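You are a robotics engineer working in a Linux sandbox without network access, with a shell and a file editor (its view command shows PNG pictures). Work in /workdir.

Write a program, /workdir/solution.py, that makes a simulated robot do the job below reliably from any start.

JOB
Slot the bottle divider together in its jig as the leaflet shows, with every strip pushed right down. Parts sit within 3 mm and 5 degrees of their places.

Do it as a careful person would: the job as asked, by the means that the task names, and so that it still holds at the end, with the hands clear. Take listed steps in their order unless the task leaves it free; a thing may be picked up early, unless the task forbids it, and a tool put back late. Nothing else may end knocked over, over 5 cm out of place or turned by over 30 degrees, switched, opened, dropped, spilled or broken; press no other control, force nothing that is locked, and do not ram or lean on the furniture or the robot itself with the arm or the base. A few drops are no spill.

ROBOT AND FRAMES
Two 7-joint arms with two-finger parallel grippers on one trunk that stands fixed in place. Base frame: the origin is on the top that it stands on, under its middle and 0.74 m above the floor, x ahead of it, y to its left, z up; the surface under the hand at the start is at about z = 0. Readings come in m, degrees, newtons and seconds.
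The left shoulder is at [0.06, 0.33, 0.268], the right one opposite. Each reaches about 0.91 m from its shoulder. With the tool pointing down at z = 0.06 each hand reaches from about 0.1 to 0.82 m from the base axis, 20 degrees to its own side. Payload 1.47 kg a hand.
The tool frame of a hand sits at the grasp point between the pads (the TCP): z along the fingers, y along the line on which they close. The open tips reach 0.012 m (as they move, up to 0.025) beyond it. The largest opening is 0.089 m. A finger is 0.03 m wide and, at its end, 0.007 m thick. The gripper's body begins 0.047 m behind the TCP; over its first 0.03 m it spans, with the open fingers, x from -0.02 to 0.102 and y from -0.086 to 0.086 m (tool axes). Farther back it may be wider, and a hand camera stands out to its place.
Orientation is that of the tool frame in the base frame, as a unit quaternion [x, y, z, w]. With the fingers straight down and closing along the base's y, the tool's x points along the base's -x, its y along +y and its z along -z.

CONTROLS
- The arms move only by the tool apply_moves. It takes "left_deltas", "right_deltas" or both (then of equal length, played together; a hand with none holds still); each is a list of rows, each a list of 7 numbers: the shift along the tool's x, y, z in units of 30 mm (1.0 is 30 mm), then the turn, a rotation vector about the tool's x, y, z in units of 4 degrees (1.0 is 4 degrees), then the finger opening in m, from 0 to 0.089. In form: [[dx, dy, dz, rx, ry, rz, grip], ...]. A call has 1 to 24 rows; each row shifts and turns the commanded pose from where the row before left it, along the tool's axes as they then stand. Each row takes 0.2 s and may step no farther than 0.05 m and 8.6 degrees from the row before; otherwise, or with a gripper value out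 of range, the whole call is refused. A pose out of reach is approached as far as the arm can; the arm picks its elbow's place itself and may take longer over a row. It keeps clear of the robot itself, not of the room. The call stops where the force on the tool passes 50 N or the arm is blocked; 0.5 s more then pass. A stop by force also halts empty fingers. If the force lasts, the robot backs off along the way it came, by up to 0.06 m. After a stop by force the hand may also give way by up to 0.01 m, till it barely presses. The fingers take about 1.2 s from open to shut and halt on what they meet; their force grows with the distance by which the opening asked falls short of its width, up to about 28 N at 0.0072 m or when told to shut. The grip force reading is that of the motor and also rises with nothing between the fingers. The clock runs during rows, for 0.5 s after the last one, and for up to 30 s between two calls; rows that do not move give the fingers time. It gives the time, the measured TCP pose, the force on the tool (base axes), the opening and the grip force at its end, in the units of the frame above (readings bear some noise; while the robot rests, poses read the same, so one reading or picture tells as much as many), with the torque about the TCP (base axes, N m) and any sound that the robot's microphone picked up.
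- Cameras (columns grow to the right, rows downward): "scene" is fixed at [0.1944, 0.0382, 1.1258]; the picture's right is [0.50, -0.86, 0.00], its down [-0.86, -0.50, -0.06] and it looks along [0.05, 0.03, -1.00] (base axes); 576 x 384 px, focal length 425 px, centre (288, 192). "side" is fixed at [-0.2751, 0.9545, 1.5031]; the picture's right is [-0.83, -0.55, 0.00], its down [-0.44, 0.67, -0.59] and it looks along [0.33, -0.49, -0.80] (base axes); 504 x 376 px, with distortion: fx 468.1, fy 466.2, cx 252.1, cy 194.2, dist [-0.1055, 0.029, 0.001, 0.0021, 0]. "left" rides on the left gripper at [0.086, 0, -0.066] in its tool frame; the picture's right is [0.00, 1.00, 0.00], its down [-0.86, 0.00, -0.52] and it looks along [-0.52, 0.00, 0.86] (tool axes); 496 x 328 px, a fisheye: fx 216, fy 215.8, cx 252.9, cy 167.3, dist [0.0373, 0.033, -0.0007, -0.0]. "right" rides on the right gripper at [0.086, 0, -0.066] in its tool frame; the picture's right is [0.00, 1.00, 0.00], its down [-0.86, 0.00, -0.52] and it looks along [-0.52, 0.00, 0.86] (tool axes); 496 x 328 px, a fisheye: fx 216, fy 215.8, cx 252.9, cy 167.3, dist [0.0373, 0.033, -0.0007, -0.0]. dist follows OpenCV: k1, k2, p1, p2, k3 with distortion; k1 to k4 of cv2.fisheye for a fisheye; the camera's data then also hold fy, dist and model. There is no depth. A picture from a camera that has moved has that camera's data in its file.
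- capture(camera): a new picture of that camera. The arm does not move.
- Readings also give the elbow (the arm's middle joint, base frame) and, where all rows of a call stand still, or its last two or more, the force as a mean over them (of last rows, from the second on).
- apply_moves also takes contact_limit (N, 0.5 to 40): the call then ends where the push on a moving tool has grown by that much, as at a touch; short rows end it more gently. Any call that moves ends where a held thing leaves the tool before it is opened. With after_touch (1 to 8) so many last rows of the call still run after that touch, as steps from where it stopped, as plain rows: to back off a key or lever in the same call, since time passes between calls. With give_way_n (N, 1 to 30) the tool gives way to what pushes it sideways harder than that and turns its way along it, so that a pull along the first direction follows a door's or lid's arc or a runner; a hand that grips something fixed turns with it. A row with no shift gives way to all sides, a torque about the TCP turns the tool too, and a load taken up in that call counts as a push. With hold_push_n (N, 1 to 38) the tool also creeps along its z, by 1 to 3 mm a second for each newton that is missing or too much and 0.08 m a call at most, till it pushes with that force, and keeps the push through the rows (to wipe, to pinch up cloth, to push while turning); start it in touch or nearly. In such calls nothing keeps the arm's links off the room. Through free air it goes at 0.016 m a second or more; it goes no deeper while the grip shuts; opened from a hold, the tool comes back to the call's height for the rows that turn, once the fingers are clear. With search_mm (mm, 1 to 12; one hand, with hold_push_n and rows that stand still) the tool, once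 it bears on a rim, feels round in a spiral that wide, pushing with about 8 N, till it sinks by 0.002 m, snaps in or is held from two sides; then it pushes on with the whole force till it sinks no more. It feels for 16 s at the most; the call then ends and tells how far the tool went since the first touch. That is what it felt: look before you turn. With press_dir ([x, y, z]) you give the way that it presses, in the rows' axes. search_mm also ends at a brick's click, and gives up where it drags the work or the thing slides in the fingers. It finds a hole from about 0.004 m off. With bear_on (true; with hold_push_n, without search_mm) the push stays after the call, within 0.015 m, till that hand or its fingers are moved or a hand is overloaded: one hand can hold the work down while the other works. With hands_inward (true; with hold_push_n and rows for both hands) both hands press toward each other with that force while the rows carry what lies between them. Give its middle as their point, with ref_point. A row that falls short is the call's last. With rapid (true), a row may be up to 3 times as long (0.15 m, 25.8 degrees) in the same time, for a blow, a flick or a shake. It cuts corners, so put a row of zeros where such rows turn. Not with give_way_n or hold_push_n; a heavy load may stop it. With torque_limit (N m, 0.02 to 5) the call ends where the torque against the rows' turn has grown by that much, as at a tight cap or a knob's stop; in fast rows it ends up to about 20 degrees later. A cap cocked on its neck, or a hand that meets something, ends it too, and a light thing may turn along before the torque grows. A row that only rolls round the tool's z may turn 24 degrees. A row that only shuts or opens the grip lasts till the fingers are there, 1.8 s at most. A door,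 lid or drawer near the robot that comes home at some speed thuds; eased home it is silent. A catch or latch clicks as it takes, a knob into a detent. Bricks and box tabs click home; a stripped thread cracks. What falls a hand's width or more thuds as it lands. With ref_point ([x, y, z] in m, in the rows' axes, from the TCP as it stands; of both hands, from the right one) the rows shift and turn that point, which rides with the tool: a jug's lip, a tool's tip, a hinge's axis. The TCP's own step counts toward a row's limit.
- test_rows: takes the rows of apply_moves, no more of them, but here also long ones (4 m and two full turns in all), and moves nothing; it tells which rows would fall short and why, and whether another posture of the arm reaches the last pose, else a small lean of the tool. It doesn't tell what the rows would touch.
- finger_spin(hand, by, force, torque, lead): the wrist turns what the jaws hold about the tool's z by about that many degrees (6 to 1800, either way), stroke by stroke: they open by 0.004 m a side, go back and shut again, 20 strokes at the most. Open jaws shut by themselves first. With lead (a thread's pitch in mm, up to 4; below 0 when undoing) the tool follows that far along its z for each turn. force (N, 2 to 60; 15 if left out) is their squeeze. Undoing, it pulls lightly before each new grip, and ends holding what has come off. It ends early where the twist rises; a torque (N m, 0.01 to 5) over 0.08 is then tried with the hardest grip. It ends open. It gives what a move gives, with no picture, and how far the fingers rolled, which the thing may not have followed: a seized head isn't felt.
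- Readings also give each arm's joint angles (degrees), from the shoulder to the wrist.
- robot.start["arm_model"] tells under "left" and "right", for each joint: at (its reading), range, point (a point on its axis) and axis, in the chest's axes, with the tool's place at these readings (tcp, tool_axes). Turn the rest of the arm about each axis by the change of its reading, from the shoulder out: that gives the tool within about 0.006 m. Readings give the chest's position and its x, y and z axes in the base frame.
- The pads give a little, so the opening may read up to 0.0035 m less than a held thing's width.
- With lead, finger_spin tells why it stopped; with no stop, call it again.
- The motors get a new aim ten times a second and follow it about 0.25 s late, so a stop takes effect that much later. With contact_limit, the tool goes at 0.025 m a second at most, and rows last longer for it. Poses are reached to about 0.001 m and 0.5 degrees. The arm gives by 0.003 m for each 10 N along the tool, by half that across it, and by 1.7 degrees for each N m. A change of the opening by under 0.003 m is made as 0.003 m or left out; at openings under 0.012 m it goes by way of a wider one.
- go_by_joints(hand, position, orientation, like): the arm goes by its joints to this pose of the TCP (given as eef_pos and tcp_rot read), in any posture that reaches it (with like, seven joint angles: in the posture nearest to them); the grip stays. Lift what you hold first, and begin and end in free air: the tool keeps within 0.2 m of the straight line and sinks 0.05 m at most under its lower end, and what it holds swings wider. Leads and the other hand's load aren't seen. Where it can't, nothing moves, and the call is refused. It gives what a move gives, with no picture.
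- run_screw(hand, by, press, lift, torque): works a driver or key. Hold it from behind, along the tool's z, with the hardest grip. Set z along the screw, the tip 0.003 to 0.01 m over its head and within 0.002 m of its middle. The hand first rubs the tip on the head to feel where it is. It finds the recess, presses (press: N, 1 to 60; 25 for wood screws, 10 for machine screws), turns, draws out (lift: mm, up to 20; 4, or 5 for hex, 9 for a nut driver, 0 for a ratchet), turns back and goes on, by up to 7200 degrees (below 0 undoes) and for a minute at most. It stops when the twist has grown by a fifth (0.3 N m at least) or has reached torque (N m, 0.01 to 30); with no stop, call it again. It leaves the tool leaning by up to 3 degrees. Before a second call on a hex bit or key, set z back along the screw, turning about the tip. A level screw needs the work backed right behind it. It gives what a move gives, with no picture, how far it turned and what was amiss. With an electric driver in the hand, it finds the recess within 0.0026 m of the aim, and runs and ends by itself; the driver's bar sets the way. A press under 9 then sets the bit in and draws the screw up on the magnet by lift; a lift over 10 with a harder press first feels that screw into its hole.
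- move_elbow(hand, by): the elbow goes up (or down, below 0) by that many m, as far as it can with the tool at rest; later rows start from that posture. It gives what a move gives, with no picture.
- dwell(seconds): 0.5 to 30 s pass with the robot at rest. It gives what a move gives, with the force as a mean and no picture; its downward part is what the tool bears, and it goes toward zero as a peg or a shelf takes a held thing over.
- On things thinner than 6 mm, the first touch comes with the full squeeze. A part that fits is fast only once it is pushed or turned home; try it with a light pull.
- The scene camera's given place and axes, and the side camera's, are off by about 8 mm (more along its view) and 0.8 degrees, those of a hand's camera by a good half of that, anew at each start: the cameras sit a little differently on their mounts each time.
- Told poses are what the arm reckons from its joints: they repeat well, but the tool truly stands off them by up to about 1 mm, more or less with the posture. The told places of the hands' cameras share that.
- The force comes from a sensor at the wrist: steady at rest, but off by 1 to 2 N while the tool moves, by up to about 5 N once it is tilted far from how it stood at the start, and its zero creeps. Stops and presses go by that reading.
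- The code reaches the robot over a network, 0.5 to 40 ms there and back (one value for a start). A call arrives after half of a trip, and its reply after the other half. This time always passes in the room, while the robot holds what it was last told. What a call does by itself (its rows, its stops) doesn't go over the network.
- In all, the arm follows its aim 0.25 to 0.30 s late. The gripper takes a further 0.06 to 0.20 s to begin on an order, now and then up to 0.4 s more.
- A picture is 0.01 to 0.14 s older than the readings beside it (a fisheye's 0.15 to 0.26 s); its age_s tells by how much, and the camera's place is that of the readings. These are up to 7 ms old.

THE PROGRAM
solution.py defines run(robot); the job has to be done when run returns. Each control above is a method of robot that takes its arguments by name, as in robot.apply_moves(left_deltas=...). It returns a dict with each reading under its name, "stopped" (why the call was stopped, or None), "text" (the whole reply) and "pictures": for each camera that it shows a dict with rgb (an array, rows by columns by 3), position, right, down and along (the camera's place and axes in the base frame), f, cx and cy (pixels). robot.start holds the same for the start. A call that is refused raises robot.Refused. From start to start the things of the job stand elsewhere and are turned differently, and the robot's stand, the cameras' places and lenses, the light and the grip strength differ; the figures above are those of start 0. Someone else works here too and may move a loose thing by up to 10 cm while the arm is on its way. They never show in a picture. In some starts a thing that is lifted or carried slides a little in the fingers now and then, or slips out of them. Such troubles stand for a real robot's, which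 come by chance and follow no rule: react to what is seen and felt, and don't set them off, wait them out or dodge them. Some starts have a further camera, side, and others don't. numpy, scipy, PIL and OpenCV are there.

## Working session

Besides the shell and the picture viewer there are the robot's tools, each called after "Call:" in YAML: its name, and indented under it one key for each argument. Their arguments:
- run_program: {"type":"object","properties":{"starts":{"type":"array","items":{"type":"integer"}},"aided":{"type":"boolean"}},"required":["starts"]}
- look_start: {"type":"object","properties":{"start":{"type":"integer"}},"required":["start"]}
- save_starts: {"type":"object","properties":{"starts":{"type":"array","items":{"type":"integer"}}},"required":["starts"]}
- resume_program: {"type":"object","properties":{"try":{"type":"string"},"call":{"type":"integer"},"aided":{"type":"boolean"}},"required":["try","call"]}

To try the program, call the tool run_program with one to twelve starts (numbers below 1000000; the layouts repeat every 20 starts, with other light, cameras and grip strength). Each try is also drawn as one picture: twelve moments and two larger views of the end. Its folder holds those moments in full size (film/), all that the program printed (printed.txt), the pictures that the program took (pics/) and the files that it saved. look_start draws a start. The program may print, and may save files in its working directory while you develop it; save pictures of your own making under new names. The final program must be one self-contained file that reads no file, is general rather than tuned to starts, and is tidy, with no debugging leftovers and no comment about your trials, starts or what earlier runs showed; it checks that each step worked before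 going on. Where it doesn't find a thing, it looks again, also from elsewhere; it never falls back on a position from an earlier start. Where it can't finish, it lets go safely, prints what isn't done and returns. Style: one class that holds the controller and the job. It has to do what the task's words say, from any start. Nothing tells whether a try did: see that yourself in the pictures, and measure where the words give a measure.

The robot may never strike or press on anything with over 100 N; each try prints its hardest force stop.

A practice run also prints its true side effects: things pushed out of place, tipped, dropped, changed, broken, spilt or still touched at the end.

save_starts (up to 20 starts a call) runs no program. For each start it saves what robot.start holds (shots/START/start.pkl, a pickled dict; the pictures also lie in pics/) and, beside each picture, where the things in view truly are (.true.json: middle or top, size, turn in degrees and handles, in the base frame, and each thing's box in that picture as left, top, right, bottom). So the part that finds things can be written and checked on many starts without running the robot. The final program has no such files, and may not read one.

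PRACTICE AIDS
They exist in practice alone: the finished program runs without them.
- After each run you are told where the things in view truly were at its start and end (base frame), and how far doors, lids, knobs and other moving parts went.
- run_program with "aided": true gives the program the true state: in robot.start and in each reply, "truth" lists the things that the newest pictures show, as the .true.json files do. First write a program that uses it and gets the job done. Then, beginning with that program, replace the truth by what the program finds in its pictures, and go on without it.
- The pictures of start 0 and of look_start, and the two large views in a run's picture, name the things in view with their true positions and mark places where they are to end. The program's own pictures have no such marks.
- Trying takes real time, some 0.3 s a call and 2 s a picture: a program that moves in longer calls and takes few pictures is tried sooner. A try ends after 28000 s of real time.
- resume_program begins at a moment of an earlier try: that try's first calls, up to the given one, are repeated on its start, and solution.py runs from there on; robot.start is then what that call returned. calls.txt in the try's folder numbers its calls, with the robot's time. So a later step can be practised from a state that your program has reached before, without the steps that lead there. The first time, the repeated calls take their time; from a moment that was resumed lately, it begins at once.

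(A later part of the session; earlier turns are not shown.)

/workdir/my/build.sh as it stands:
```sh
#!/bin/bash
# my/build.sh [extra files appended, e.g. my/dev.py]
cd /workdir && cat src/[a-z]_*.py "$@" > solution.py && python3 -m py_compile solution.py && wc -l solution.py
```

```bash
cd /workdir && cat src/d_job.py
```

```text
class Divider:
    """Controls both arms and puts the divider together."""

    def __init__(self, robot):
        self.robot = robot
        self.readings = robot.start
        self.aims = {hand: self.tool(hand) for hand in HANDS}
        self.grips = {hand: min(self.opening(hand), 0.089) for hand in HANDS}
        self.mounts = {hand: SimpleNamespace(pose=np.eye(4)) for hand in HANDS}
        self.jig = make_body(jig_shape(), pose(0.3))
        self.racks = {}
        self.strips = []
        self.held = None

    # Moving

    def tool(self, hand):
        frame = pose(*self.readings[hand + '_eef_pos'])
        frame[:3, :3] = Rotation.from_quat(self.readings[hand + '_tcp_rot']).as_matrix()
        return frame

    def opening(self, hand):
        return self.readings[hand + '_opening']

    def rows(self, hand, way, step):
        """Rows that shift the tool in a straight line while they turn it."""
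        count = int(max(norm(way[:3]) / step, np.degrees(norm(way[3:])) / 8)) + 1
        shifts = Rotation.from_rotvec(np.outer(np.arange(count) / count, -way[3:])).apply(way[:3] / count)
        return [[*shift / 0.03, *np.degrees(way[3:]) / count / 4, self.grips[hand]] for shift in shifts]

    def move(self, hand, target, step=0.04, touch=None, rest=0):
        """Moves the tool in a straight line. With touch (N) it ends at a contact, and tells whether it did."""
        if norm(between(self.aims[hand], target)[3:]) > 2.5:
            self.move(hand, pose(*self.aims[hand][:3, 3], yaw=80 * SIDE[hand]) @ DOWN)
        start, way = self.aims[hand], between(self.aims[hand], target)
        rows = self.rows(hand, way, step) + [[0] * 6 + [self.grips[hand]]] * rest
        limits = {'contact_limit': touch} if touch else {}
        for first in range(0, len(rows), 24):
            batch = np.array(rows[first:first + 24], float).tolist()
            self.readings = self.robot.apply_moves(**{hand + '_deltas': batch}, **limits)
            if self.readings['stopped'] and touch:
                share = between(start, self.tool(hand))[:3] @ way[:3] / (way[:3] @ way[:3])
                self.aims[hand] = start @ from_vector(share * way)
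                return True
            if self.readings['stopped']:
                self.aims[hand] = self.tool(hand)
                raise Setback(self.readings['stopped'].split(';')[0])
        error = between(target, self.tool(hand))
        if norm(error[:3]) > 0.015 or norm(error[3:]) > 0.1:
            self.aims[hand] = self.tool(hand)
            raise OutOfReach(f'the {hand} arm fell short of its target')
        self.aims[hand] = target @ from_vector(error * (0.4 if rest else 0))
        return False

    def approach(self, hand, target):
        """Comes down on the target in stages, each of which takes out the error that the last one left."""
        for height in (0.012, 0.006, 0):
            self.move(hand, pose(z=height) @ target)
            self.aims[hand] = self.tool(hand)

    def set_grip(self, hand, opening):
        self.grips[hand] = float(opening)
        self.readings = self.robot.apply_moves(**{hand + '_deltas': [[0] * 6 + [self.grips[hand]]] * 3})

    def travel(self, hand, target, rest=0):
        """Goes to the target over the top of the work."""
        if self.aims[hand][2, 3] < TRAVEL_HEIGHT - 0.005:
            self.move(hand, at_height(self.aims[hand], TRAVEL_HEIGHT))
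        self.move(hand, target, rest=rest)

    def over_jig(self, x, y, z, yaw=0.0):
        return self.jig.pose @ pose(x, y, z, yaw=yaw) @ DOWN

    def park(self, hand):
        spot = self.over_jig(0, 0.36 * SIDE[hand], 0.26)
        if norm(between(self.aims[hand], spot)) > 0.01:
            self.travel(hand, spot)

    def unwind(self, hand):
        """Takes the empty hand up high and its arm into the posture from which it reaches all of the work."""
        with suppress(OutOfReach):
            self.travel(hand, at_height(self.aims[hand], 0.36))
        with suppress(self.robot.Refused):
            self.readings = self.robot.go_by_joints(hand=hand, position=[0.35, 0.3 * SIDE[hand], 0.36],
                                                    orientation=[0.0, 1.0, 0.0, 0.0], like=POSTURE)
        self.aims[hand] = self.tool(hand)

    @staticmethod
    def facing(hand, frame, offset):
        """Of a strip's two ways round, the one for which the tool, at this offset from it, suits the wrist."""
        return max((frame, frame @ pose(yaw=180)),
                   key=lambda way: np.cos(np.radians(heading(way @ offset @ DOWN) - 55 * SIDE[hand])))

    # Looking

    def scene(self, without=None):
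        return [self.jig, *self.racks.values(),
                *(strip for strip in self.strips if strip.state != 'lost' and strip is not without)]

    def gripper(self, hand, tool=None, opening=None):
        opening = self.opening(hand) if opening is None else opening
        return make_body(gripper_shape(round(opening, 3)), self.tool(hand) if tool is None else tool)

    def view_of(self, camera, picture):
        if camera in HANDS:
            return make_view(picture, self.mounts[camera], self.gripper(camera))
        return make_view(picture, SimpleNamespace(pose=np.eye(4)))

    def capture(self, camera):
        return self.view_of(camera, self.robot.capture(camera=camera)['pictures'][camera])

    def look(self, hand, tool):
        with suppress(OutOfReach):
            self.travel(hand, tool, rest=2)
        return self.capture(hand)

    def survey(self):
        """Finds jig, racks and strips; while they aren't all found it looks again from elsewhere."""
        views = [self.view_of(*shown) for shown in self.robot.start['pictures'].items()]
        for hand in HANDS:
            self.grips[hand] = GAP
            self.unwind(hand)
        for attempt, x in enumerate((0.3, 0.36, 0.24, 0.3)):
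            try:
                score, frame = find_jig(views)
                if score < 0.45:
                    raise Setback('the jig is not in sight')
                self.jig.pose = frame
                return self.find_racks(self.calibrate(0.015 * attempt))
            except Setback as setback:
                print(f'Looking again: {setback}.')
                views = [self.look(hand, pose(x, 0.25 * SIDE[hand], 0.36) @ DOWN) for hand in HANDS]
                views.append(self.capture('scene'))
        raise Setback('jig and racks were not found')

    def calibrate(self, offset):
        """Views the jig from several sides, to fit both its pose and the mounts of the hand cameras."""
        views = []
        for hand in HANDS:
            self.park(OTHER[hand])
            self.mounts[hand].pose = np.eye(4)
            for x, y, z, yaw in ((0.04, 0.08, 0.27, 0), (0, 0, 0.25, 90), (0, 0.07, 0.15, 90), (0.02, -0.06, 0.16, 0),
                                 (0.04, 0.24, 0.2, 0), (0.02, 0.38, 0.27, 0)):
                views.append(self.look(hand, self.over_jig(x - offset, y * SIDE[hand], z + offset, yaw * SIDE[hand])))
        free = [(self.jig, spread((20, 20, 0.01), (0.001, 0.001, 5)))]
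        free += [(mount, spread(6, 0.6)) for mount in self.mounts.values()]
        fit(views, [self.jig], [self.jig], free, (14, 10, 8, 6, 4, 3, 3))
        fit(views, [self.jig], [self.jig], free + [(view.tweak, spread(0.4, 0.06)) for view in views], (2, 1.5))
        if agreement(views, self.jig, [self.jig])[0] < 0.55:
            raise Setback('the jig does not match the pictures')
        return views

    def match_rack(self, kind, hand, views):
        """How well a full rack of this kind matches what the hand saw on its side of the jig, and that rack."""
        views = [view for view in views if view.mount is self.mounts[hand]][-2:]
        rack = make_body(kind.rack_shape, np.eye(4), hand=hand, slots=[pose(0, y * SIDE[hand], SEAT) for y in kind.slots])
        full = make_body(joined([rack, *(make_body(kind.shape, slot) for slot in rack.slots)]),
                         find_rack(views, kind, self.jig.pose @ pose(y=0.35 * SIDE[hand]))[1])
        slide_into_place(views, full, [self.jig, full], 0.02)
        fit(views, [full], [self.jig, full], [(full, spread((5, 3, 0.01), (0.001, 0.001, 1)))], (3, 2, 1.5))
        rack.pose = full.pose
        return agreement(views, full, [self.jig, full])[0], rack

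    def find_racks(self, views):
        self.racks, self.strips = {}, []
        for kind in (LONG, SHORT):
            share, rack = max((self.match_rack(kind, hand, views) for hand in HANDS), key=lambda match: match[0])
            if share < 0.55:
                raise Setback(f'the rack of {kind.name} strips is not in sight')
            self.racks[kind.name] = rack
            self.strips += [make_body(kind.shape, rack.pose @ slot, kind=kind, state='racked', place=None,
                                      setbacks=0, waits=0, stuck=False) for slot in rack.slots]

    def sight(self, hand, strip):
        """Fits the model of a strip that should stand upright in a slot; tells whether it is there."""
        expected = strip.pose
        across = self.facing(hand, expected @ pose(yaw=90), DOWN)
        for x, y, z in ((0, 0, 0.17), (-0.03, 0.02, 0.2), (0.03, -0.02, 0.16)):
            strip.pose = expected
            views = [self.look(hand, across @ pose(x, y, z - SEAT) @ DOWN)]
            slide_into_place(views, strip, self.scene(), 0.11)
            free = [(strip, spread((3, 0.5, 0.3), (0.5, 0.1, 0.2))), (views[0].tweak, spread(0.4, 0.06))]
            fit(views, [strip], self.scene(), free, (2, 1.5))
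            share, count = agreement(views, strip, self.scene())
            if share > 0.68 and count > 60:
                return True
        strip.pose = expected
        return False

    def look_round(self, hand, frame):
        """Views, from both sides and from above, of a strip that lies about so."""
        self.park(OTHER[hand])
        self.unwind(hand)
        flat = self.facing(hand, pose(*frame[:2, 3], yaw=heading(frame)), DOWN)
        across = self.facing(hand, flat @ pose(yaw=90), DOWN)
        tools = [flat @ pose(-0.04, y, 0.23) for y in (0.15, 0.06, -0.06, -0.15)]
        tools += [across @ pose(x, y, 0.22) for x, y in ((-0.03, 0.05), (0.07, -0.05))]
        return [self.look(hand, self.within_bounds(hand, tool) @ DOWN) for tool in tools]

    def within_bounds(self, hand, frame):
        """The frame, shifted to where the hand is in reach and clear of trunk, leaflet and the other hand."""
        x, y, z = moved(inv(self.jig.pose), frame[:3, 3])
        spot = moved(self.jig.pose, np.array([min(x, 0.14), SIDE[hand] * np.clip(SIDE[hand] * y, -0.17, 0.52), z]))
        return pose(*(np.maximum(spot, (0.2, -1, 0)) - frame[:3, 3])) @ frame

    def hand_for(self, strip, frame):
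        """The hand beside the strip's rack, unless the frame lies well over on the other side."""
        hand = self.racks[strip.kind.name].hand
        return hand if SIDE[hand] * moved(inv(self.jig.pose), frame[:3, 3])[1] > -0.1 else OTHER[hand]

    def search(self, strip):
        """Looks for a strip where it was last, then all over the bench."""
        scene = self.scene(without=strip)
        crevices = [self.jig.pose @ pose(0, side * y, 0.001) for side in (-1, 1) for y in 0.208 + centred(6, 0.005)]
        elsewhere = [self.jig.pose @ pose(np.random.uniform(-0.04, 0.08), y) for y in centred(5, 0.21)]
        for frame in [strip.pose] + sorted(elsewhere, key=lambda spot: norm(spot[:3, 3] - strip.pose[:3, 3])):
            views = self.look_round(self.hand_for(strip, frame), frame)
            merit = find_strip(views, strip, scene, frame[:3, 3], crevices)
            well_seen = norm((strip.pose - frame)[:2, 3]) < 0.03 and abs(strip.pose[:3, 0] @ frame[:3, 0]) > 0.95
            if merit > 15 and not (well_seen and merit > 50):
                views += self.look_round(self.hand_for(strip, strip.pose), strip.pose @ pose(0.02))
                merit = find_strip(views, strip, scene, strip.pose[:3, 3], crevices)
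            if merit > 25 and agreement(views, strip, scene + [strip])[0] > 0.65:
                return
        raise Setback('it is nowhere to be seen')

    def inspect(self, hand, strip, hold):
        """Shows the held strip to the other hand's camera; returns its pose in the hand as seen."""
        watcher, shown = OTHER[hand], self.jig.pose @ pose(0.02, 0, 0.19)
        self.carry(hand, self.facing(hand, shown, inv(hold)) @ inv(hold))
        for x, y, z in ((-0.04, 0.2, 0.07), (-0.01, 0.22, 0.1)):
            views = [self.look(watcher, shown @ pose(x, y * SIDE[watcher], z, roll=-35 * SIDE[watcher]) @ DOWN)]
            self.check_hold(hand)
            scene, expected = [strip, self.gripper(hand)], self.tool(hand) @ hold
            strip.pose = expected
            fit_in_plane(views, strip, scene)
            if agreement(views, strip, scene)[0] > 0.7:
                hold = inv(self.tool(hand)) @ strip.pose
                break
        self.park(watcher)
        return in_line(hold)

    def review(self):
        """Looks the work over; a strip that no longer seems to sit right is checked again."""
        hand = self.racks['short'].hand
        self.park(OTHER[hand])
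        views = [self.look(hand, self.over_jig(x, y * SIDE[hand], 0.2, yaw * SIDE[hand]))
                 for x, y, yaw in ((0.06, -0.08, 0), (-0.04, 0.1, 0), (0.08, 0, 90))]
        for strip in self.strips:
            if strip.state == 'seated' and agreement(views, strip, self.scene())[0] < 0.6:
                strip.state = 'placed'

    # Handling strips

    def check_hold(self, hand):
        if self.opening(hand) < self.grips[hand] + 0.0015:
            raise Setback('the strip is not in the fingers')

    def carry(self, hand, target, step=0.04, touch=None):
        touched = self.move(hand, target, step, touch)
        self.check_hold(hand)
        return touched

    def obstacles(self, strip):
        """All that the gripper must keep clear of, with the room that the trunk and the leaflet take up."""
        return self.scene(without=strip) + [make_body(TRUNK, np.eye(4)), make_body(LEAFLET, self.jig.pose)]

    def reach_in(self, hand, tool, opening, beyond=0.0):
        """Brings the fingers along their own line to the tool pose, or as far beyond it as nothing is met."""
        start = tool @ pose(z=-0.055)
        self.grips[hand] = float(opening)
        self.travel(hand, at_height(start, max(start[2, 3], TRAVEL_HEIGHT + 0.03 * (tool[2, 2] > -0.98))), rest=1)
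        if abs(self.opening(hand) - opening) > 0.003:
            self.set_grip(hand, opening)
        self.move(hand, start, 0.02, rest=2)
        touched = self.move(hand, tool @ pose(z=beyond), 0.004, touch=6)
        if between(tool, self.tool(hand))[2] < -0.003:
            raise Setback('the fingers met something on their way in')
        return touched

    def take(self, hand, strip):
        """Grips the strip as it lies and lifts it clear; returns its pose in the hand."""
        strip.pose = self.facing(hand, strip.pose, DOWN)
        if strip.state == 'racked':
            tool = strip.pose @ pose(strip.kind.grip_at, 0, GRIP_HEIGHT) @ DOWN
            grip = SimpleNamespace(tool=tool, held=tool, opening=GAP, width=THICK)
            if room_for(grip, strip, [other for other in self.strips if other.state == 'loose']) < 0.001:
                grip = None
        else:
            grip = plan_grip(strip, self.obstacles(strip), luck=min(strip.setbacks // 2, 2))
        if not grip:
            raise InTheWay('there is no room to grip it')
        by_edges = grip.width > THICK
        if self.reach_in(hand, grip.tool, grip.opening, 0.005 * by_edges) and by_edges:
            # The tips come forward as the fingers shut.
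            self.move(hand, self.aims[hand] @ pose(z=finger_reach(grip.opening) - finger_reach(grip.width) + 0.0007))
        self.set_grip(hand, max(grip.width - 0.009, 0))
        self.check_hold(hand)
        hold = inv(self.tool(hand)) @ grip.tool @ inv(grip.held) @ strip.pose
        hold = pose(y=-hold[1, 3]) @ hold if by_edges else in_line(hold)
        self.held = SimpleNamespace(hand=hand, strip=strip, hold=hold)
        if strip.state != 'racked' and self.carry(hand, self.aims[hand] @ pose(z=-0.025), touch=20):
            raise Setback('the strip is caught')
        lowest = moved(self.aims[hand] @ hold, strip.shape.points)[:, 2].min()
        self.carry(hand, pose(z=CARRY_HEIGHT - lowest + 0.015 * (strip.state != 'racked')) @ self.aims[hand])
        return hold

    def hand_over(self, giver, strip, hold):
        """Passes a strip that is held by its edges or upside down to the other hand, which takes it upright."""
        taker, upside_down = OTHER[giver], hold[2, 2] > 0.7
        frame = self.jig.pose @ pose(0.02, 0, 0.25, roll=SIDE[giver] * (90 if upside_down else 45))
        frame = max((frame, frame @ pose(yaw=180)), key=lambda way: (way @ inv(hold))[:3, 2] @ (0, -SIDE[giver], -1)
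                    - 0.1 * (way @ inv(hold))[0, 0])
        self.carry(giver, pose(*(frame @ inv(hold))[:3, 3] - self.aims[giver][:3, 3]) @ self.aims[giver])
        self.carry(giver, frame @ inv(hold))
        strip.pose = self.facing(taker, self.tool(giver) @ hold, DOWN)
        taken = (inv(strip.pose) @ self.tool(giver))[0, 3]
        along = next(cell for cell in (*CELLS, 0.1, -0.1) if abs(cell - taken) > 0.064)
        tool = strip.pose @ pose(along, 0, GRIP_HEIGHT) @ DOWN
        self.grips[taker] = 0.04
        self.travel(taker, tool @ pose(z=-0.14))
        self.check_hold(giver)
        self.reach_in(taker, tool, 0.04)
        self.set_grip(taker, 0)
        self.check_hold(taker)
        hold = in_line(inv(self.tool(taker)) @ strip.pose)
        self.held = SimpleNamespace(hand=taker, strip=strip, hold=hold)
        self.set_grip(giver, 0.04 if upside_down else 0.089)
        self.move(giver, self.aims[giver] @ pose(z=-0.1))
        self.grips[giver] = GAP
        self.park(giver)
        self.check_hold(taker)
        return taker, hold

    def lower_into(self, hand, tool, height):
        """Lowers the held strip from this height, letting the slots guide it; returns how high it stays."""
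        self.approach(hand, pose(z=height) @ tool)
        line = tool
        for force in (6, 8, 10, 12):
            before = height
            self.carry(hand, pose(z=-0.004) @ line, 0.004, touch=force)
            height = self.tool(hand)[2, 3] - tool[2, 3]
            if height < 0.0015 or before - height < 0.0007 and force > 8:
                break
            pushed_aside = (self.tool(hand) - line)[:2, 3]
            line = pose(*(1.3 * pushed_aside)) @ line
        return height

    def insert(self, hand, strip, hold):
        """Carries the strip to its place, lowers it in and lets go. If it won't go in, its hold is measured anew."""
        for last_try in (False, True):
            tool = self.facing(hand, strip.place, inv(hold)) @ inv(hold)
            above = pose(z=CARRY_HEIGHT - DECK) @ tool
            self.carry(hand, above)
            height = self.lower_into(hand, tool, strip.kind.clear)
            if height < strip.kind.guided or last_try:
                break
            self.carry(hand, above, 0.02)
            hold = self.held.hold = self.inspect(hand, strip, hold)
        self.set_grip(hand, GAP)
        self.held, strip.pose, strip.stuck = None, pose(z=max(height - 0.009, 0)) @ strip.place, False
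        self.move(hand, pose(z=0.06) @ self.aims[hand])
        if height > 0.021:
            raise Setback('it did not go right in')

    def press(self, hand, strip, along):
        """Pushes a spot of the strip down with shut fingers and tells by their height whether it is right down."""
        spot = strip.place @ pose(along)
        tips = pose(z=HEIGHT / 2 + finger_reach(0), yaw=20 * SIDE[hand])
        tool = self.facing(hand, spot, DOWN) @ tips @ DOWN
        self.travel(hand, pose(z=0.035 + max(moved(strip.pose, strip.shape.points)[:, 2].max() - TOP, 0)) @ tool)
        self.set_grip(hand, 0)
        for force in (6, 15):
            touched = self.move(hand, pose(z=-0.008) @ tool, 0.004, touch=force)
            height = self.tool(hand)[2, 3] - tool[2, 3]
            if height < 0.0015:
                break
        self.move(hand, pose(z=0.04) @ self.aims[hand])
        self.grips[hand] = GAP
        return touched and abs(height) < 0.002

    def confirm(self, hand, strip):
        """Presses the strip home, its higher end first, and checks by touch and by sight that it sits in its place."""
        middle = PITCH / 2 - strip.kind.grip_at
        slope = strip.pose[2, 0] * np.sign(strip.pose[:3, 0] @ strip.place[:3, 0])
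        if abs(slope) > 0.02:
            self.press(hand, strip, np.sign(slope) * (middle + 2 * PITCH))
        strip.stuck = not self.press(hand, strip, middle)
        strip.pose, strip.state = strip.place, 'seated'
        if strip.stuck or not self.sight(hand, strip) or norm((strip.pose - strip.place)[:3, 3]) > 0.003:
            raise Setback('it is not right down in its place')

    # The job

    def free_places(self, strip):
        """The places that are left for this sort of strip, the farthest from the robot or from its rack first."""
        order = -1 if strip.kind is LONG else SIDE[self.racks['short'].hand]
        taken = [other.place for other in self.strips if other.state in ('placed', 'seated') and other is not strip]
        places = [self.jig.pose @ place for place in strip.kind.places[::order]]
        return [place for place in places if not any(np.allclose(place, other) for other in taken)]

    def uncovered(self, strip, frame):
        """Whether no loose strip lies in or over the room that this one takes up in that pose."""
        loose = [other for other in self.strips if other.state == 'loose' and other is not strip]
        lifted = [make_body(strip.shape, pose(z=height) @ frame) for height in np.arange(0, HEIGHT, 0.004)]
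        return all(clearance(body, loose) > 0.002 for body in lifted)

    def note_where(self, strip):
        """Tells a found strip that stands in a slot of its rack, or has gone into a place, from one that is loose."""
        def within(frame, *limits):
            corners = grid([-0.1, 0.1], [0], [-HEIGHT / 2, HEIGHT / 2]).reshape(-1, 3)
            x, y, z = moved(inv(frame) @ strip.pose, corners).T
            return np.all(np.less((abs(x.mean()), np.abs(y).max(), np.abs(z - corners[:, 2]).max()), limits))

        strip.state, rack = 'loose', self.racks[strip.kind.name]
        for slot in rack.pose @ np.array(rack.slots):
            if within(slot, 0.11, 0.003, 0.003):
                strip.state, strip.pose = 'racked', slot @ pose((inv(slot) @ strip.pose)[0, 3])
        for place in self.free_places(strip):
            if within(place, 0.005, 0.004, 0.003 if strip.stuck else strip.kind.guided):
                strip.state, strip.place = 'placed', place

    def let_go(self):
        """Sets down what is still held and takes both hands out of the way."""
        holder = self.held and self.held.hand
        for hand in sorted(HANDS, key=lambda hand: hand == holder):
            with suppress(Setback):
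                if hand == holder and self.opening(hand) > self.grips[hand] + 0.0015:
                    self.move(hand, at_height(self.aims[hand], 0.02), touch=4)
            if hand == holder:
                self.held.strip.pose = self.tool(hand) @ self.held.hold
            if not 0.01 < self.grips[hand] < 0.05:
                self.set_grip(hand, min(self.grips[hand] + GAP, 0.089))
            with suppress(Setback):
                self.move(hand, self.aims[hand] @ pose(z=-0.06))
            self.grips[hand] = GAP
            with suppress(Setback):
                self.unwind(hand)
        self.held = None

    def set_in(self, strip):
        """Brings one strip from wherever it is into a place of the jig."""
        hand = self.racks[strip.kind.name].hand
        self.park(OTHER[hand])
        if strip.state in ('lost', 'loose') or strip.state == 'racked' and not self.sight(hand, strip):
            strip.state = 'lost'
            self.search(strip)
            self.note_where(strip)
            if strip.state == 'racked' and not self.sight(hand, strip):
                strip.state = 'loose'
            hand = self.hand_for(strip, strip.pose)
            self.park(OTHER[hand])
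        if strip.state != 'placed':
            strip.place = next((place for place in self.free_places(strip) if self.uncovered(strip, place)), None)
            if strip.place is None or strip.state == 'racked' and not self.uncovered(strip, strip.pose):
                raise InTheWay('another strip lies in its way')
            hold = self.take(hand, strip)
            if hold[2, 2] > -0.8:
                hand, hold = self.hand_over(hand, strip, hold)
            if strip.state == 'loose':
                hold = self.held.hold = self.inspect(hand, strip, hold)
            self.insert(hand, strip, hold)
        self.confirm(hand, strip)

    def unfinished(self):
        return [strip for strip in self.strips if strip.state != 'seated']

    def work(self):
        """Puts in the long strips, then the short ones; one that has gone astray comes first unless it has to wait."""
        self.survey()
        while self.unfinished():
            strip = min(self.unfinished(), key=lambda one: (one.kind is SHORT, one.waits, one.state == 'racked'))
            if strip.setbacks > 8:
                raise Setback(f'a {strip.kind.name} strip could not be put in')
            checked_again = strip.state == 'placed'
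            try:
                self.set_in(strip)
                for other in self.strips:
                    other.waits = 0
                if not checked_again and (strip.setbacks or not self.unfinished()):
                    self.review()
            except Setback as setback:
                print(f'Setback with a {strip.kind.name} strip: {setback}.')
                strip.setbacks += 1
                if isinstance(setback, InTheWay):
                    strip.waits += 1
                else:
                    strip.state = 'lost'
                    self.let_go()
        for hand in HANDS:
            self.park(hand)

    def run(self):
        try:
            self.work()
            print('The divider is together, with every strip right down.')
        except (Setback, self.robot.Refused) as problem:
            with suppress(self.robot.Refused):
                self.let_go()
            seated = [strip.kind.name for strip in self.strips if strip.state == 'seated']
            missing = ' and '.join(f'{len(kind.places) - seated.count(kind.name)} {kind.name}' for kind in (LONG, SHORT))
            print(f'Not finished: {problem}. {missing} strips are not in their places.')


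def run(robot):
    Divider(robot).run()
```

```bash
cd /workdir && cat my/dev.py my/drop2.py my/sum.py my/show.py my/lib.py my/cases.py; ls runs
```

```text
# ---------------------------------------------------------------- development wrapper
import builtins, pickle, time, traceback
np.set_printoptions(suppress=True, linewidth=200, precision=2)
LOG = open('log.txt', 'w')
def log(*a): builtins.print(*a, file=LOG, flush=True)
quiet = [False]
def print(*a):
    log('PRINT', *a)
    if not quiet[0]: builtins.print(*a)
def mm(v): return np.round(np.r_[np.array(v[:3]) * 1e3, np.degrees(v[3:])], 2)
def P(frame): return mm(np.r_[frame[:3, 3], Rotation.from_matrix(frame[:3, :3]).as_euler('xyz')])
_agreement = agreement
def agreement(views, body, scene):
    r = _agreement(views, body, scene)
    log('      agreement %.2f %d' % r, P(body.pose))
    return r

_plan_grip = plan_grip
def plan_grip(strip, obstacles, luck=0.0):
    t = time.time()
    g = _plan_grip(strip, obstacles, luck)
    log('  PLAN', g and (P(g.tool @ DOWN), 'in strip', P(inv(strip.pose) @ g.tool), round(g.opening, 4), round(g.width, 4), round(g.cost, 2)), round(time.time() - t, 1))
    return g

_find_strip = find_strip
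def find_strip(views, strip, *a):
    m = _find_strip(views, strip, *a)
    log('  MERIT %.0f' % m, len(views), P(strip.pose))
    return m

class Dev(Divider):
    shots = []
    def truth(self, near=None, name=''):
        T = [t for t in self.readings.get('truth', []) if t['name'].startswith(name) and 'strip' in t['name']]
        if near is not None and T:
            t = min(T, key=lambda t: norm(np.array(t['centre']) - near))
            return np.array(t['centre']) * 1e3, t['yaw'], t['tilt']
        return T
    def set_grip(self, hand, opening):
        super().set_grip(hand, opening)
        log('    grip', hand[0], round(opening, 4), '->', self.opening(hand), self.readings[hand + '_grip_force'], 'F', self.readings[hand + '_contact_force'], (self.readings['stopped'] or '')[:80])
    def move(self, hand, target, step=0.04, touch=None, rest=0):
        try:
            return super().move(hand, target, step, touch, rest)
        finally:
            r = self.readings
            e = np.r_[self.tool(hand)[:3, 3] - target[:3, 3], between(target, self.tool(hand))[3:]]
            log('    move', hand[0], P(target @ DOWN), 'err', mm(e), 'F', r[hand + '_contact_force'], 'T', r[hand + '_torque'],
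                'J', np.round(r[hand + '_joint angles']).astype(int).tolist(), 'op', r[hand + '_opening'], 't', r['time'], touch or '', (r['stopped'] or '')[:60],
                *[l for l in r['text'].split('\n') if 'heard' in l])
    def capture(self, camera):
        v = super().capture(camera)
        self.shots.append(dict(camera=camera, picture=v.picture, readings={k: x for k, x in self.readings.items() if k != 'pictures'},
                               mounts={h: m.pose for h, m in self.mounts.items()}, jig=self.jig.pose,
                               racks={k: r.pose for k, r in self.racks.items()},
                               strips=[(s.kind.name, s.state, s.pose) for s in self.strips]))
        log('    shot', len(self.shots) - 1, camera)
        return v
    def calibrate(self, offset):
        t = time.time()
        try: return super().calibrate(offset)
        finally: log('CAL jig', P(self.jig.pose), [mm(between(np.eye(4), m.pose)) for m in self.mounts.values()], time.time() - t)
    def find_racks(self, views):
        t = time.time()
        try: return super().find_racks(views)
        finally: log('RACKS', {k: (P(inv(self.jig.pose) @ r.pose), r.hand) for k, r in self.racks.items()}, time.time() - t)
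    def sight(self, hand, strip):
        r = super().sight(hand, strip)
        log('  SIGHT', strip.kind.name, strip.state, r, P(strip.pose), 'truth', self.truth(strip.pose[:3, 3]))
        return r
    def take(self, hand, strip):
        log('TAKE', hand, strip.kind.name, [s is strip for s in self.strips].index(True), strip.state, P(strip.pose), 'truth', self.truth(strip.pose[:3, 3]))
        hold = super().take(hand, strip)
        log('  HOLD', P(hold))
        return hold
    def search(self, strip):
        t = time.time()
        log('SEARCH from', P(strip.pose))
        try: return super().search(strip)
        finally: log('  FOUND', P(strip.pose), 'truth', self.truth(strip.pose[:3, 3]), round(time.time() - t))
    def inspect(self, hand, strip, hold):
        new = super().inspect(hand, strip, hold)
        log('  INSPECT', P(hold), '->', P(new), 'pose', P(self.tool(hand) @ new), 'truth', self.truth((self.tool(hand) @ new)[:3, 3]))
        return new
    def hand_over(self, giver, strip, hold):
        log('  HANDOVER', giver, P(hold))
        return super().hand_over(giver, strip, hold)
    def lower_into(self, hand, tool, height):
        r = super().lower_into(hand, tool, height)
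        log('  LOWERED', round(r * 1e3, 1))
        return r
    def press(self, hand, strip, along):
        r = super().press(hand, strip, along)
        log('  PRESS', r, along)
        return r
    def unwind(self, hand):
        super().unwind(hand)
        log('    unwind', hand, P(self.tool(hand) @ DOWN), self.readings[hand + '_joint angles'], self.readings['time'], self.readings['stopped'])
    def review(self):
        super().review()
        log('  REVIEW', ''.join(s.state[0] for s in self.strips))

def run(robot):
    d = Dev(robot)
    try:
        d.run()
    except Exception:
        log(traceback.format_exc()); builtins.print(traceback.format_exc()[-300:])
    finally:
        pickle.dump(d.shots, open('shots.pkl', 'wb'))


class Dropper(Dev):
    """lets go of strips on the way, to exercise the recovery"""
    chance = 0.45
    def take(self, hand, strip):
        self.fresh = strip.state == 'racked' and not getattr(strip, 'dropped', False)
        self.cur = strip
        return super().take(hand, strip)
    def insert(self, hand, strip, hold):
        if self.fresh and self.rng.uniform() < self.chance:
            strip.dropped = True
            target = pose(z=CARRY_HEIGHT - DECK) @ self.facing(hand, strip.place, inv(hold)) @ inv(hold)
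            rows = self.rows(hand, between(self.aims[hand], target), 0.04)
            k = int(self.rng.uniform(0, 1) * len(rows))
            n = len(rows)
            rows = (rows + [[0] * 7 for _ in range(3)])[:k + 3]
            for r in rows[k:]: r[6] = 0.012
            self.readings = self.robot.apply_moves(**{hand + '_deltas': np.array(rows).tolist()})
            self.aims[hand] = self.tool(hand)
            self.set_grip(hand, 0)
            log('FAKE DROP', strip.kind.name, k, n, 'call', self.robot.count)
            raise Setback('fake drop')
        super().insert(hand, strip, hold)

class Counter:
    def __init__(self, robot): self.robot, self.count, self.start, self.Refused = robot, 0, robot.start, robot.Refused
    def __getattr__(self, name):
        def call(**k):
            self.count += 1
            return getattr(self.robot, name)(**k)
        return call

def run(robot):
    d = Dropper(Counter(robot))
    d.rng = np.random.default_rng(int(robot.start['pictures']['left']['rgb'].sum()))
    quiet[0] = True
    try:
        d.run()
        builtins.print(''.join(s.state[0] for s in d.strips))
    except Exception as e:
        log(traceback.format_exc()); builtins.print(traceback.format_exc()[-200:]); log('END', repr(e))
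    finally:
        pickle.dump(d.shots, open('shots.pkl', 'wb'))
import sys,re
v='-v' in sys.argv
for d in [a for a in sys.argv[1:] if a[0]!='-']:
    L=open(d+'/log.txt').read().split('\n');print(d)
    ag=[];line=''
    for l in L:
        s=re.sub(r' +',' ',l).replace('array','').replace('np.float64','').replace('(','').replace(')','')
        if 'agreement' in l: ag.append(l.split()[1])
        elif l.startswith('  SIGHT'):
            if v or 'False' in l: print(s[:150],' '.join(ag))
            ag=[]
        elif l.startswith(('CAL','RACKS')):
            if v: print(s[:200],' '.join(ag))
            ag=[]
        elif 'fake drop' in l: pass
        elif l.startswith(('PRINT','  FOUND','  PLAN','  INSPECT','  HANDOVER','FAKE','Trace','  REVIEW','  MERIT','END')): print(s[:230],' '.join(ag if 'REVIEW' in l else ag[-1:]));ag=[]
        elif l.startswith('TAKE') and (v or 'racked' not in l): print(s[:200])
        elif l.startswith('  LOWERED') and (v or float(l.split()[1])>1.5): print(s)
        elif l.startswith('  PRESS') and (v or 'False' in l): print(s)
        elif l.startswith('    move') and v and ('stopped' in l or 'heard' in l): print('     ',s[s.index('err'):][:120])
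import sys,pickle
sys.path.insert(0,'/workdir/my')
from mont import mont
S=pickle.load(open(sys.argv[1]+'/shots.pkl','rb'))
mont([S[int(i)]['picture']['rgb'][:,:,::-1].copy() for i in sys.argv[3:]],sys.argv[2],2 if len(sys.argv)<8 else 3,1.3 if len(sys.argv)<8 else 1.0)
import sys;sys.path.insert(0,"/workdir/my")
import sys,time,pickle,json,glob,os
exec(open('/workdir/src/a_geometry.py').read()+open('/workdir/src/b_vision.py').read()+open('/workdir/src/c_find.py').read())
np.set_printoptions(suppress=True,linewidth=200,precision=2)
def toolpose(last,h):
    T=np.eye(4);T[:3,:3]=Rotation.from_quat(last[h+'_tcp_rot']).as_matrix();T[:3,3]=last[h+'_eef_pos'];return T
def truejig(s):
    t=json.load(open(f'/workdir/shots/{s%20}/pics/000_scene.true.json'))
    t=t if isinstance(t,list) else t['things']
    return t
def draw(v,scene,scale=2,bodies=None):
    im=cv2.resize(v.image[:,:,::-1].astype(np.uint8),None,fx=scale,fy=scale,interpolation=cv2.INTER_CUBIC)
    for b in bodies or scene:
        _,px,_=visible_edges(v,b,scene)
        for p in px: cv2.circle(im,tuple(np.round(((p+.5)*scale-.5)*16).astype(int)),10,(0,255,255),-1,cv2.LINE_AA,4)
    return im
def load_shot(sh):
    """view and scene as the program had them"""
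    h=sh['camera']
    if h in HANDS:
        v=make_view(sh['picture'],SimpleNamespace(pose=sh['mounts'][h].copy()),make_body(gripper_shape(round(sh['readings'][h+'_opening'],3)),toolpose(sh['readings'],h)))
    else: v=make_view(sh['picture'],SimpleNamespace(pose=np.eye(4)))
    K={'long':LONG,'short':SHORT}
    strips=[make_body(K[n].shape,p.copy(),kind=K[n],state=st) for n,st,p in sh['strips']]
    scene=[make_body(JIG,sh['jig'].copy())]+[make_body(K[n].rack_shape,p.copy()) for n,p in sh['racks'].items()]+[s for s in strips if s.state not in('lost',)]
    return v,scene,strips
JIG=jig_shape()
"""collect first look_round of every search after a drop into my/cases/*.pkl"""
import sys,re,pickle,os,numpy as np
os.makedirs('/workdir/my/cases',exist_ok=True)
for d in sys.argv[1:]:
    if not os.path.exists(d+'/shots.pkl'): continue
    S=pickle.load(open(d+'/shots.pkl','rb'));L=open(d+'/log.txt').read().split('\n')
    for i,l in enumerate(L):
        if not l.startswith('SEARCH'): continue
        prev=[x for x in L[max(0,i-6):i] if x.startswith('PRINT')]
        if not prev or not ('fake drop' in prev[-1] or 'left the tool' in prev[-1]): continue
        spot=np.array([float(x) for x in re.findall(r'-?\d+\.?\d*(?:e-?\d+)?',l)][:3])/1e3
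        idx=[]
        for m in L[i+1:]:
            if m.startswith('    shot'): idx.append(int(m.split()[1]))
            if 'agreement' in m or 'FOUND' in m or len(idx)==6: break
        if len(idx)<6: continue
        sh=[S[k] for k in idx]
        known=[p[:3,3] for n,st,p in sh[-1]['strips'] if st!='lost']
        kind=[n for n,st,p in sh[-1]['strips'] if st=='lost'][0]
        T=[t for s in sh[1:] for t in s['readings'].get('truth',[]) if kind in t['name'] and min(np.linalg.norm(np.array(t['centre'])-k)+(abs(t['tilt'])>3) for k in known)>0.008]
        if not T: print('no truth',d,i);continue
        name=f"{os.path.basename(d)}_{idx[0]}"
        pickle.dump(dict(shots=sh,truth=T[-1],spot=spot,kind=kind),open(f'/workdir/my/cases/{name}.pkl','wb'))
        print(name,kind,np.round(np.array(T[-1]['centre'])-sh[0]['jig'][:3,3],3),T[-1]['yaw'],T[-1]['tilt'])
002_start0
003_start0
004_start0
005_start0
006_start1
006_start10
006_start2
006_start3
006_start4
006_start5
006_start6
006_start7
006_start8
006_start9
007_start0
008_start1
009_start1
010_start1
011_start20
011_start21
011_start22
011_start23
011_start24
011_start25
011_start26
011_start27
011_start28
011_start29
011_start30
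011_start31
012_start1
012_start2
012_start6
012_start8
013_start10
013_start22
013_start24
013_start28
013_start29
013_start9
014_start40
014_start41
014_start42
014_start43
014_start44
014_start45
014_start46
014_start47
```

```bash
cd /workdir && my/build.sh my/dev.py my/drop2.py
```

```text
1463 solution.py
```

Call:
run_program:
  starts: [40,42,44,45]
  aided: true

```text
start 40: the program ran to its end; ended at 1073 s after 483 calls; force stops 0; side effects: none; picture: runs/017_start40/film.png
truly, at the start (base frame, m): long divider strip middle [0.325, 0.459, 0.047], turned 0.0 degrees; long divider strip middle [0.325, 0.422, 0.047], turned 0.0 degrees; long divider strip middle [0.325, 0.385, 0.047], turned 0.0 degrees; long divider strip middle [0.325, 0.348, 0.047], turned 0.0 degrees; long divider strip middle [0.325, 0.311, 0.047], turned 0.0 degrees; short divider strip middle [0.285, -0.167, 0.047], turned 0.0 degrees; short divider strip middle [0.285, -0.203, 0.047], turned 0.0 degrees; short divider strip middle [0.285, -0.239, 0.047], turned 0.0 degrees; short divider strip middle [0.285, -0.275, 0.047], turned 0.0 degrees; short divider strip middle [0.285, -0.311, 0.047], turned 0.0 degrees; short divider strip middle [0.285, -0.347, 0.047], turned 0.0 degrees; short divider strip middle [0.285, -0.383, 0.047], turned 0.0 degrees; leaflet middle [0.571, 0.028, 0.133], turned -93.0 degrees
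truly, at the end (base frame, m): long divider strip middle [0.169, 0.117, 0.034], turned 82.0 degrees; long divider strip middle [0.235, 0.07, 0.047], turned 90.0 degrees; long divider strip middle [0.28, 0.07, 0.047], turned 90.0 degrees; long divider strip middle [0.325, 0.07, 0.047], turned -90.0 degrees; long divider strip middle [0.37, 0.07, 0.047], turned -90.0 degrees; short divider strip middle [0.285, -0.167, 0.047], turned 0.0 degrees; short divider strip middle [0.285, -0.203, 0.047], turned 0.0 degrees; short divider strip middle [0.285, -0.239, 0.047], turned 0.0 degrees; short divider strip middle [0.285, -0.275, 0.047], turned 0.0 degrees; short divider strip middle [0.285, -0.311, 0.047], turned 0.0 degrees; short divider strip middle [0.285, -0.347, 0.047], turned 0.0 degrees; short divider strip middle [0.285, -0.383, 0.047], turned 0.0 degrees; leaflet middle [0.571, 0.028, 0.133], turned -93.0 degrees
sssslrrrrrrr

start 42: the program ran to its end; ended at 1260 s after 639 calls; force stops 0; side effects: none; picture: runs/017_start42/film.png
truly, at the start (base frame, m): long divider strip middle [0.375, 0.309, 0.047], turned 0.0 degrees; long divider strip middle [0.375, 0.272, 0.047], turned 0.0 degrees; long divider strip middle [0.375, 0.235, 0.047], turned 0.0 degrees; long divider strip middle [0.375, 0.198, 0.047], turned 0.0 degrees; long divider strip middle [0.375, 0.161, 0.047], turned 0.0 degrees; short divider strip middle [0.335, -0.317, 0.047], turned 0.0 degrees; short divider strip middle [0.335, -0.353, 0.047], turned 0.0 degrees; short divider strip middle [0.335, -0.389, 0.047], turned 0.0 degrees; short divider strip middle [0.335, -0.425, 0.047], turned 0.0 degrees; short divider strip middle [0.335, -0.461,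 0.047], turned 0.0 degrees; short divider strip middle [0.335, -0.497, 0.047], turned 0.0 degrees; short divider strip middle [0.335, -0.533, 0.047], turned 0.0 degrees; leaflet middle [0.614, -0.188, 0.133], turned -93.0 degrees
truly, at the end (base frame, m): long divider strip middle [0.24, -0.079, 0.047], turned 90.0 degrees; long divider strip middle [0.285, -0.079, 0.047], turned 90.0 degrees; long divider strip middle [0.33, -0.079, 0.047], turned 90.0 degrees; long divider strip middle [0.375, -0.079, 0.047], turned 90.0 degrees; long divider strip middle [0.42, -0.079, 0.047], turned 90.0 degrees; short divider strip middle [0.33, 0.056, 0.047], turned 0.0 degrees; short divider strip middle [0.33, 0.011, 0.047], turned 0.0 degrees; short divider strip middle [0.33, -0.034, 0.047], turned 180.0 degrees; short divider strip middle [0.33, -0.079, 0.047], turned 0.0 degrees; short divider strip middle [0.33, -0.124, 0.047], turned 0.0 degrees; short divider strip middle [0.33, -0.169, 0.047], turned 0.0 degrees; short divider strip middle [0.331, -0.214, 0.047], turned 0.0 degrees; leaflet middle [0.614, -0.188, 0.133], turned -93.0 degrees
ssssssssssss

start 44: the program ran to its end; ended at 1381 s after 705 calls; force stops 0; side effects: none; picture: runs/017_start44/film.png
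truly, at the start (base frame, m): long divider strip middle [0.375, 0.359, 0.047], turned 0.0 degrees; long divider strip middle [0.375, 0.322, 0.047], turned 0.0 degrees; long divider strip middle [0.375, 0.285, 0.047], turned 0.0 degrees; long divider strip middle [0.375, 0.248, 0.047], turned 0.0 degrees; long divider strip middle [0.375, 0.211, 0.047], turned 0.0 degrees; short divider strip middle [0.335, -0.267, 0.047], turned 0.0 degrees; short divider strip middle [0.335, -0.303, 0.047], turned 0.0 degrees; short divider strip middle [0.335, -0.339, 0.047], turned 0.0 degrees; short divider strip middle [0.335, -0.375, 0.047], turned 0.0 degrees; short divider strip middle [0.335, -0.411, 0.047], turned 0.0 degrees; short divider strip middle [0.335, -0.447, 0.047], turned 0.0 degrees; short divider strip middle [0.335, -0.483, 0.047], turned 0.0 degrees; leaflet middle [0.626, -0.039, 0.133], turned -100.0 degrees
truly, at the end (base frame, m): long divider strip middle [0.24, -0.029, 0.047], turned 90.0 degrees; long divider strip middle [0.285, -0.029, 0.047], turned -90.0 degrees; long divider strip middle [0.33, -0.029, 0.047], turned -90.0 degrees; long divider strip middle [0.375, -0.029, 0.047], turned 90.0 degrees; long divider strip middle [0.42, -0.029, 0.047], turned -90.0 degrees; short divider strip middle [0.33, 0.106, 0.047], turned 0.0 degrees; short divider strip middle [0.33, 0.061, 0.047], turned 0.0 degrees; short divider strip middle [0.33, 0.016, 0.047], turned 0.0 degrees; short divider strip middle [0.33, -0.029, 0.047], turned 0.0 degrees; short divider strip middle [0.33, -0.074, 0.047], turned 0.0 degrees; short divider strip middle [0.33, -0.119, 0.047], turned 0.0 degrees; short divider strip middle [0.331, -0.164, 0.047], turned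 0.0 degrees
ssssssssssss

start 45: the program ran to its end; ended at 1256 s after 641 calls; force stops 0; side effects: none; picture: runs/017_start45/film.png
truly, at the start (base frame, m): long divider strip middle [0.375, 0.359, 0.047], turned 0.0 degrees; long divider strip middle [0.375, 0.322, 0.047], turned 0.0 degrees; long divider strip middle [0.381, 0.285, 0.047], turned 0.0 degrees; long divider strip middle [0.375, 0.248, 0.047], turned 0.0 degrees; long divider strip middle [0.375, 0.211, 0.047], turned 0.0 degrees; short divider strip middle [0.335, -0.267, 0.047], turned 0.0 degrees; short divider strip middle [0.335, -0.303, 0.047], turned 0.0 degrees; short divider strip middle [0.335, -0.339, 0.047], turned 0.0 degrees; short divider strip middle [0.335, -0.375, 0.047], turned 0.0 degrees; short divider strip middle [0.335, -0.411, 0.047], turned 0.0 degrees; short divider strip middle [0.335, -0.447, 0.047], turned 0.0 degrees; short divider strip middle [0.335, -0.483, 0.047], turned 0.0 degrees; leaflet middle [0.592, -0.167, 0.133], turned -89.0 degrees
truly, at the end (base frame, m): long divider strip middle [0.24, -0.029, 0.047], turned 90.0 degrees; long divider strip middle [0.285, -0.029, 0.047], turned 90.0 degrees; long divider strip middle [0.33, -0.029, 0.047], turned 90.0 degrees; long divider strip middle [0.375, -0.029, 0.047], turned -90.0 degrees; long divider strip middle [0.42, -0.029, 0.047], turned 90.0 degrees; short divider strip middle [0.33, 0.105, 0.047], turned 0.0 degrees; short divider strip middle [0.33, 0.06, 0.047], turned 0.0 degrees; short divider strip middle [0.33, 0.015, 0.047], turned 0.0 degrees; short divider strip middle [0.33, -0.03, 0.047], turned 0.0 degrees; short divider strip middle [0.33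, -0.075, 0.047], turned 0.0 degrees; short divider strip middle [0.33, -0.12, 0.047], turned 0.0 degrees; short divider strip middle [0.33, -0.165, 0.047], turned 0.0 degrees; leaflet middle [0.592, -0.167, 0.133], turned -89.0 degrees
ssssssssssss
```

```bash
cd /workdir && python3 my/sum.py runs/017_start40 | cut -c1-220
```

```text
runs/017_start40
FAKE DROP long 4 12 call 40 
 MERIT 217 6 [ 380.98 155.22 13.21 -90.44 0.31 -130.04] 0.83
 MERIT 218 12 [381.09 155.26 13.5 90.9 -0.33 49.97] 0.78
 FOUND [381.09 155.26 13.5 90.9 -0.33 49.97] truth [381., 155., 14.], 50.0, 90 83 0.92
TAKE left long 0 loose [381.09 155.26 13.5 90.9 -0.33 49.97] truth [381., 155., 14.], 50.0, 90
 PLAN [381.22, 155.03, 29.18, 0.9 , -0.33, 49.97], 'in strip', [ 0. , 15.69, -0. , -90. , 0. , 180. ], 0.081, 0.07, 4.29 2.2 
 HANDOVER left [ -0.33 0. 17.71 -89.46 0.28 -179.92] 
 INSPECT [ 69.81 0. 22.74 180. -0.14 180. ] -> [ 69.39 0. 22.99 180. -0.22 180. ] pose [302.05 69.95 188.5 -0.23 -0.12 -0.11] truth [302., 70., 189.], 0.0, 0 0.88
 REVIEW srrrrrrrrrrr 0.89
FAKE DROP long 0 12 call 127 
 MERIT 215 6 [329.91 296.66 47.82 85.21 0.37 4.55] 0.83
 MERIT 215 12 [ 329.9 296.48 47.76 -85.57 -0.35 -175.49] 0.87
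 FOUND [ 329.9 296.48 47.76 -85.57 -0.35 -175.49] truth [331., 296., 47.], 4.0, 85 92 0.96
TAKE left long 1 loose [ 329.9 296.48 47.76 -85.57 -0.35 -175.49] truth [331., 296., 47.], 4.0, 85
 PLAN [329.9 , 297.69, 63.4 , -4.43, 0.35, 4.51], 'in strip', [ 0. , 15.69, 0. , -90. , 0. , 180. ], 0.081, 0.07, 3.58 0.9 
 HANDOVER left [ 1.38 0. 16.75 -89.72 -0.4 -179.83] 
PRINT Setback with a long strip: stopped in row 5 left hand: the held thing left the tool. 
 MERIT 222 6 [ 321.41 193.07 74.79 -90.44 11.37 -178.57] 0.86
 FOUND [ 321.41 193.07 74.79 -90.44 11.37 -178.57] truth [322., 193., 74.], 1.0, 90 20 0.97
TAKE left long 1 loose [ 321.41 193.07 74.79 -90.44 11.37 -178.57] truth [322., 193., 74.], 1.0, 90
 PLAN [305. , 192.59, 80.34, 0.44, -11.37, 1.43], 'in strip', [-15. , 8.69, -0. , -90. , 0. , 180. ], 0.081, 0.07, 2.89 0.0 
 HANDOVER left [ -14.83 0. 3.44 -90.14 -0.11 -179.64] 
 INSPECT [ 68.03 0. 23.27 180. 0.07 180. ] -> [ 67.7 0. 22.41 180. 0.11 180. ] pose [300.09 69.55 189.71 0.11 -0.34 -0. ] truth [301., 69., 190.], 0.0, 0 0.88
 REVIEW ssrrrrrrrrrr 0.91 0.88
FAKE DROP long 5 12 call 243 
 MERIT 215 6 [ 302.25 224.75 68.11 -54.29 11.68 -108.02] 0.78
 MERIT 218 12 [ 302.31 224.78 67.97 -54.18 11.7 -108. ] 0.80
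 FOUND [ 302.31 224.78 67.97 -54.18 11.7 -108. ] truth [303., 225., 67.], 72.0, 55 90 0.93
TAKE left long 2 loose [ 302.31 224.78 67.97 -54.18 11.7 -108. ] truth [303., 225., 67.], 72.0, 55
 PLAN [333.66, 265.33, 93.81, 32.18, -11.7 , 72. ], 'in strip', [ 52.5 , 2.47, 23.11, -158. , 0. , -180. ], 0.03, 0.003, 2.41 2.3 
 INSPECT [ 52.22 0. 26.26 180. 0.2 180. ] -> [ 52.28 0. 19.02 180. -3.25 180. ] pose [299.38 70.2 197.88 0. 3.36 0.11] truth [299., 70., 197.], 0.0, 3 0.92
 REVIEW sssrrrrrrrrr 0.90 0.90 0.85
FAKE DROP long 10 12 call 343 
 MERIT 212 6 [168.44 116.49 34.38 -89.24 -6.89 81.76] 0.79
 MERIT 218 12 [168.4 116.44 34.37 -89.17 -6.9 81.75] 0.81
 FOUND [168.4 116.44 34.37 -89.17 -6.9 81.75] truth [169., 117., 34.], 82.0, 90 59 0.94
TAKE left long 4 loose [168.4 116.44 34.37 -89.17 -6.9 81.75] truth [169., 117., 34.], 82.0, 90
 PLAN None 21.3 
PRINT Setback with a long strip: there is no room to grip it. 
 MERIT 228 6 [168.62 116.57 34.72 -89.29 -6.96 81.69] 0.82
 FOUND [168.62 116.57 34.72 -89.29 -6.96 81.69] truth [169., 117., 34.], 82.0, 90 35 0.94
TAKE left long 4 loose [168.62 116.57 34.72 -89.29 -6.96 81.69] truth [169., 117., 34.], 82.0, 90
 PLAN None 16.9 
PRINT Setback with a long strip: there is no room to grip it. 
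 MERIT 233 6 [168.52 116.47 34.47 -89.02 -6.89 81.73] 0.83
 FOUND [168.52 116.47 34.47 -89.02 -6.89 81.73] truth [169., 117., 34.], 82.0, 90 30 0.95
TAKE left long 4 loose [168.52 116.47 34.47 -89.02 -6.89 81.73] truth [169., 117., 34.], 82.0, 90
 PLAN None 18.9 
PRINT Setback with a long strip: there is no room to grip it. 
 MERIT 232 6 [168.42 116.5 34.52 89.64 6.86 -98.24] 0.88
 FOUND [168.42 116.5 34.52 89.64 6.86 -98.24] truth [169., 117., 34.], 82.0, 90 34 0.95
TAKE left long 4 loose [168.42 116.5 34.52 89.64 6.86 -98.24] truth [169., 117., 34.], 82.0, 90
 PLAN None 16.9 
PRINT Setback with a long strip: there is no room to grip it. 
 MERIT 231 6 [168.47 116.53 34.34 -88.92 -6.9 81.76] 0.83
 FOUND [168.47 116.53 34.34 -88.92 -6.9 81.76] truth [169., 117., 34.], 82.0, 90 29 0.95
TAKE left long 4 loose [168.47 116.53 34.34 -88.92 -6.9 81.76] truth [169., 117., 34.], 82.0, 90
 PLAN None 22.6 
PRINT Setback with a long strip: there is no room to grip it. 
 MERIT 234 6 [168.43 116.45 34.35 89.05 6.91 -98.28] 0.89
 FOUND [168.43 116.45 34.35 89.05 6.91 -98.28] truth [169., 117., 34.], 82.0, 90 29 0.95
TAKE left long 4 loose [168.43 116.45 34.35 89.05 6.91 -98.28] truth [169., 117., 34.], 82.0, 90
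 PLAN None 17.5 
PRINT Setback with a long strip: there is no room to grip it. 
 MERIT 227 6 [168.67 116.47 34.51 -89. -6.94 81.73] 0.82
 FOUND [168.67 116.47 34.51 -89. -6.94 81.73] truth [169., 117., 34.], 82.0, 90 25 0.94
TAKE left long 4 loose [168.67 116.47 34.51 -89. -6.94 81.73] truth [169., 117., 34.], 82.0, 90
 PLAN None 13.1 
PRINT Setback with a long strip: there is no room to grip it. 
 MERIT 234 6 [168.44 116.45 34.37 -88.99 -6.83 81.75] 0.82
 FOUND [168.44 116.45 34.37 -88.99 -6.83 81.75] truth [169., 117., 34.], 82.0, 90 22 0.95
TAKE left long 4 loose [168.44 116.45 34.37 -88.99 -6.83 81.75] truth [169., 117., 34.], 82.0, 90
 PLAN None 14.3 
PRINT Setback with a long strip: there is no room to grip it. 
PRINT Not finished: a long strip could not be put in. 1 long and 7 short strips are not in their places. 
```

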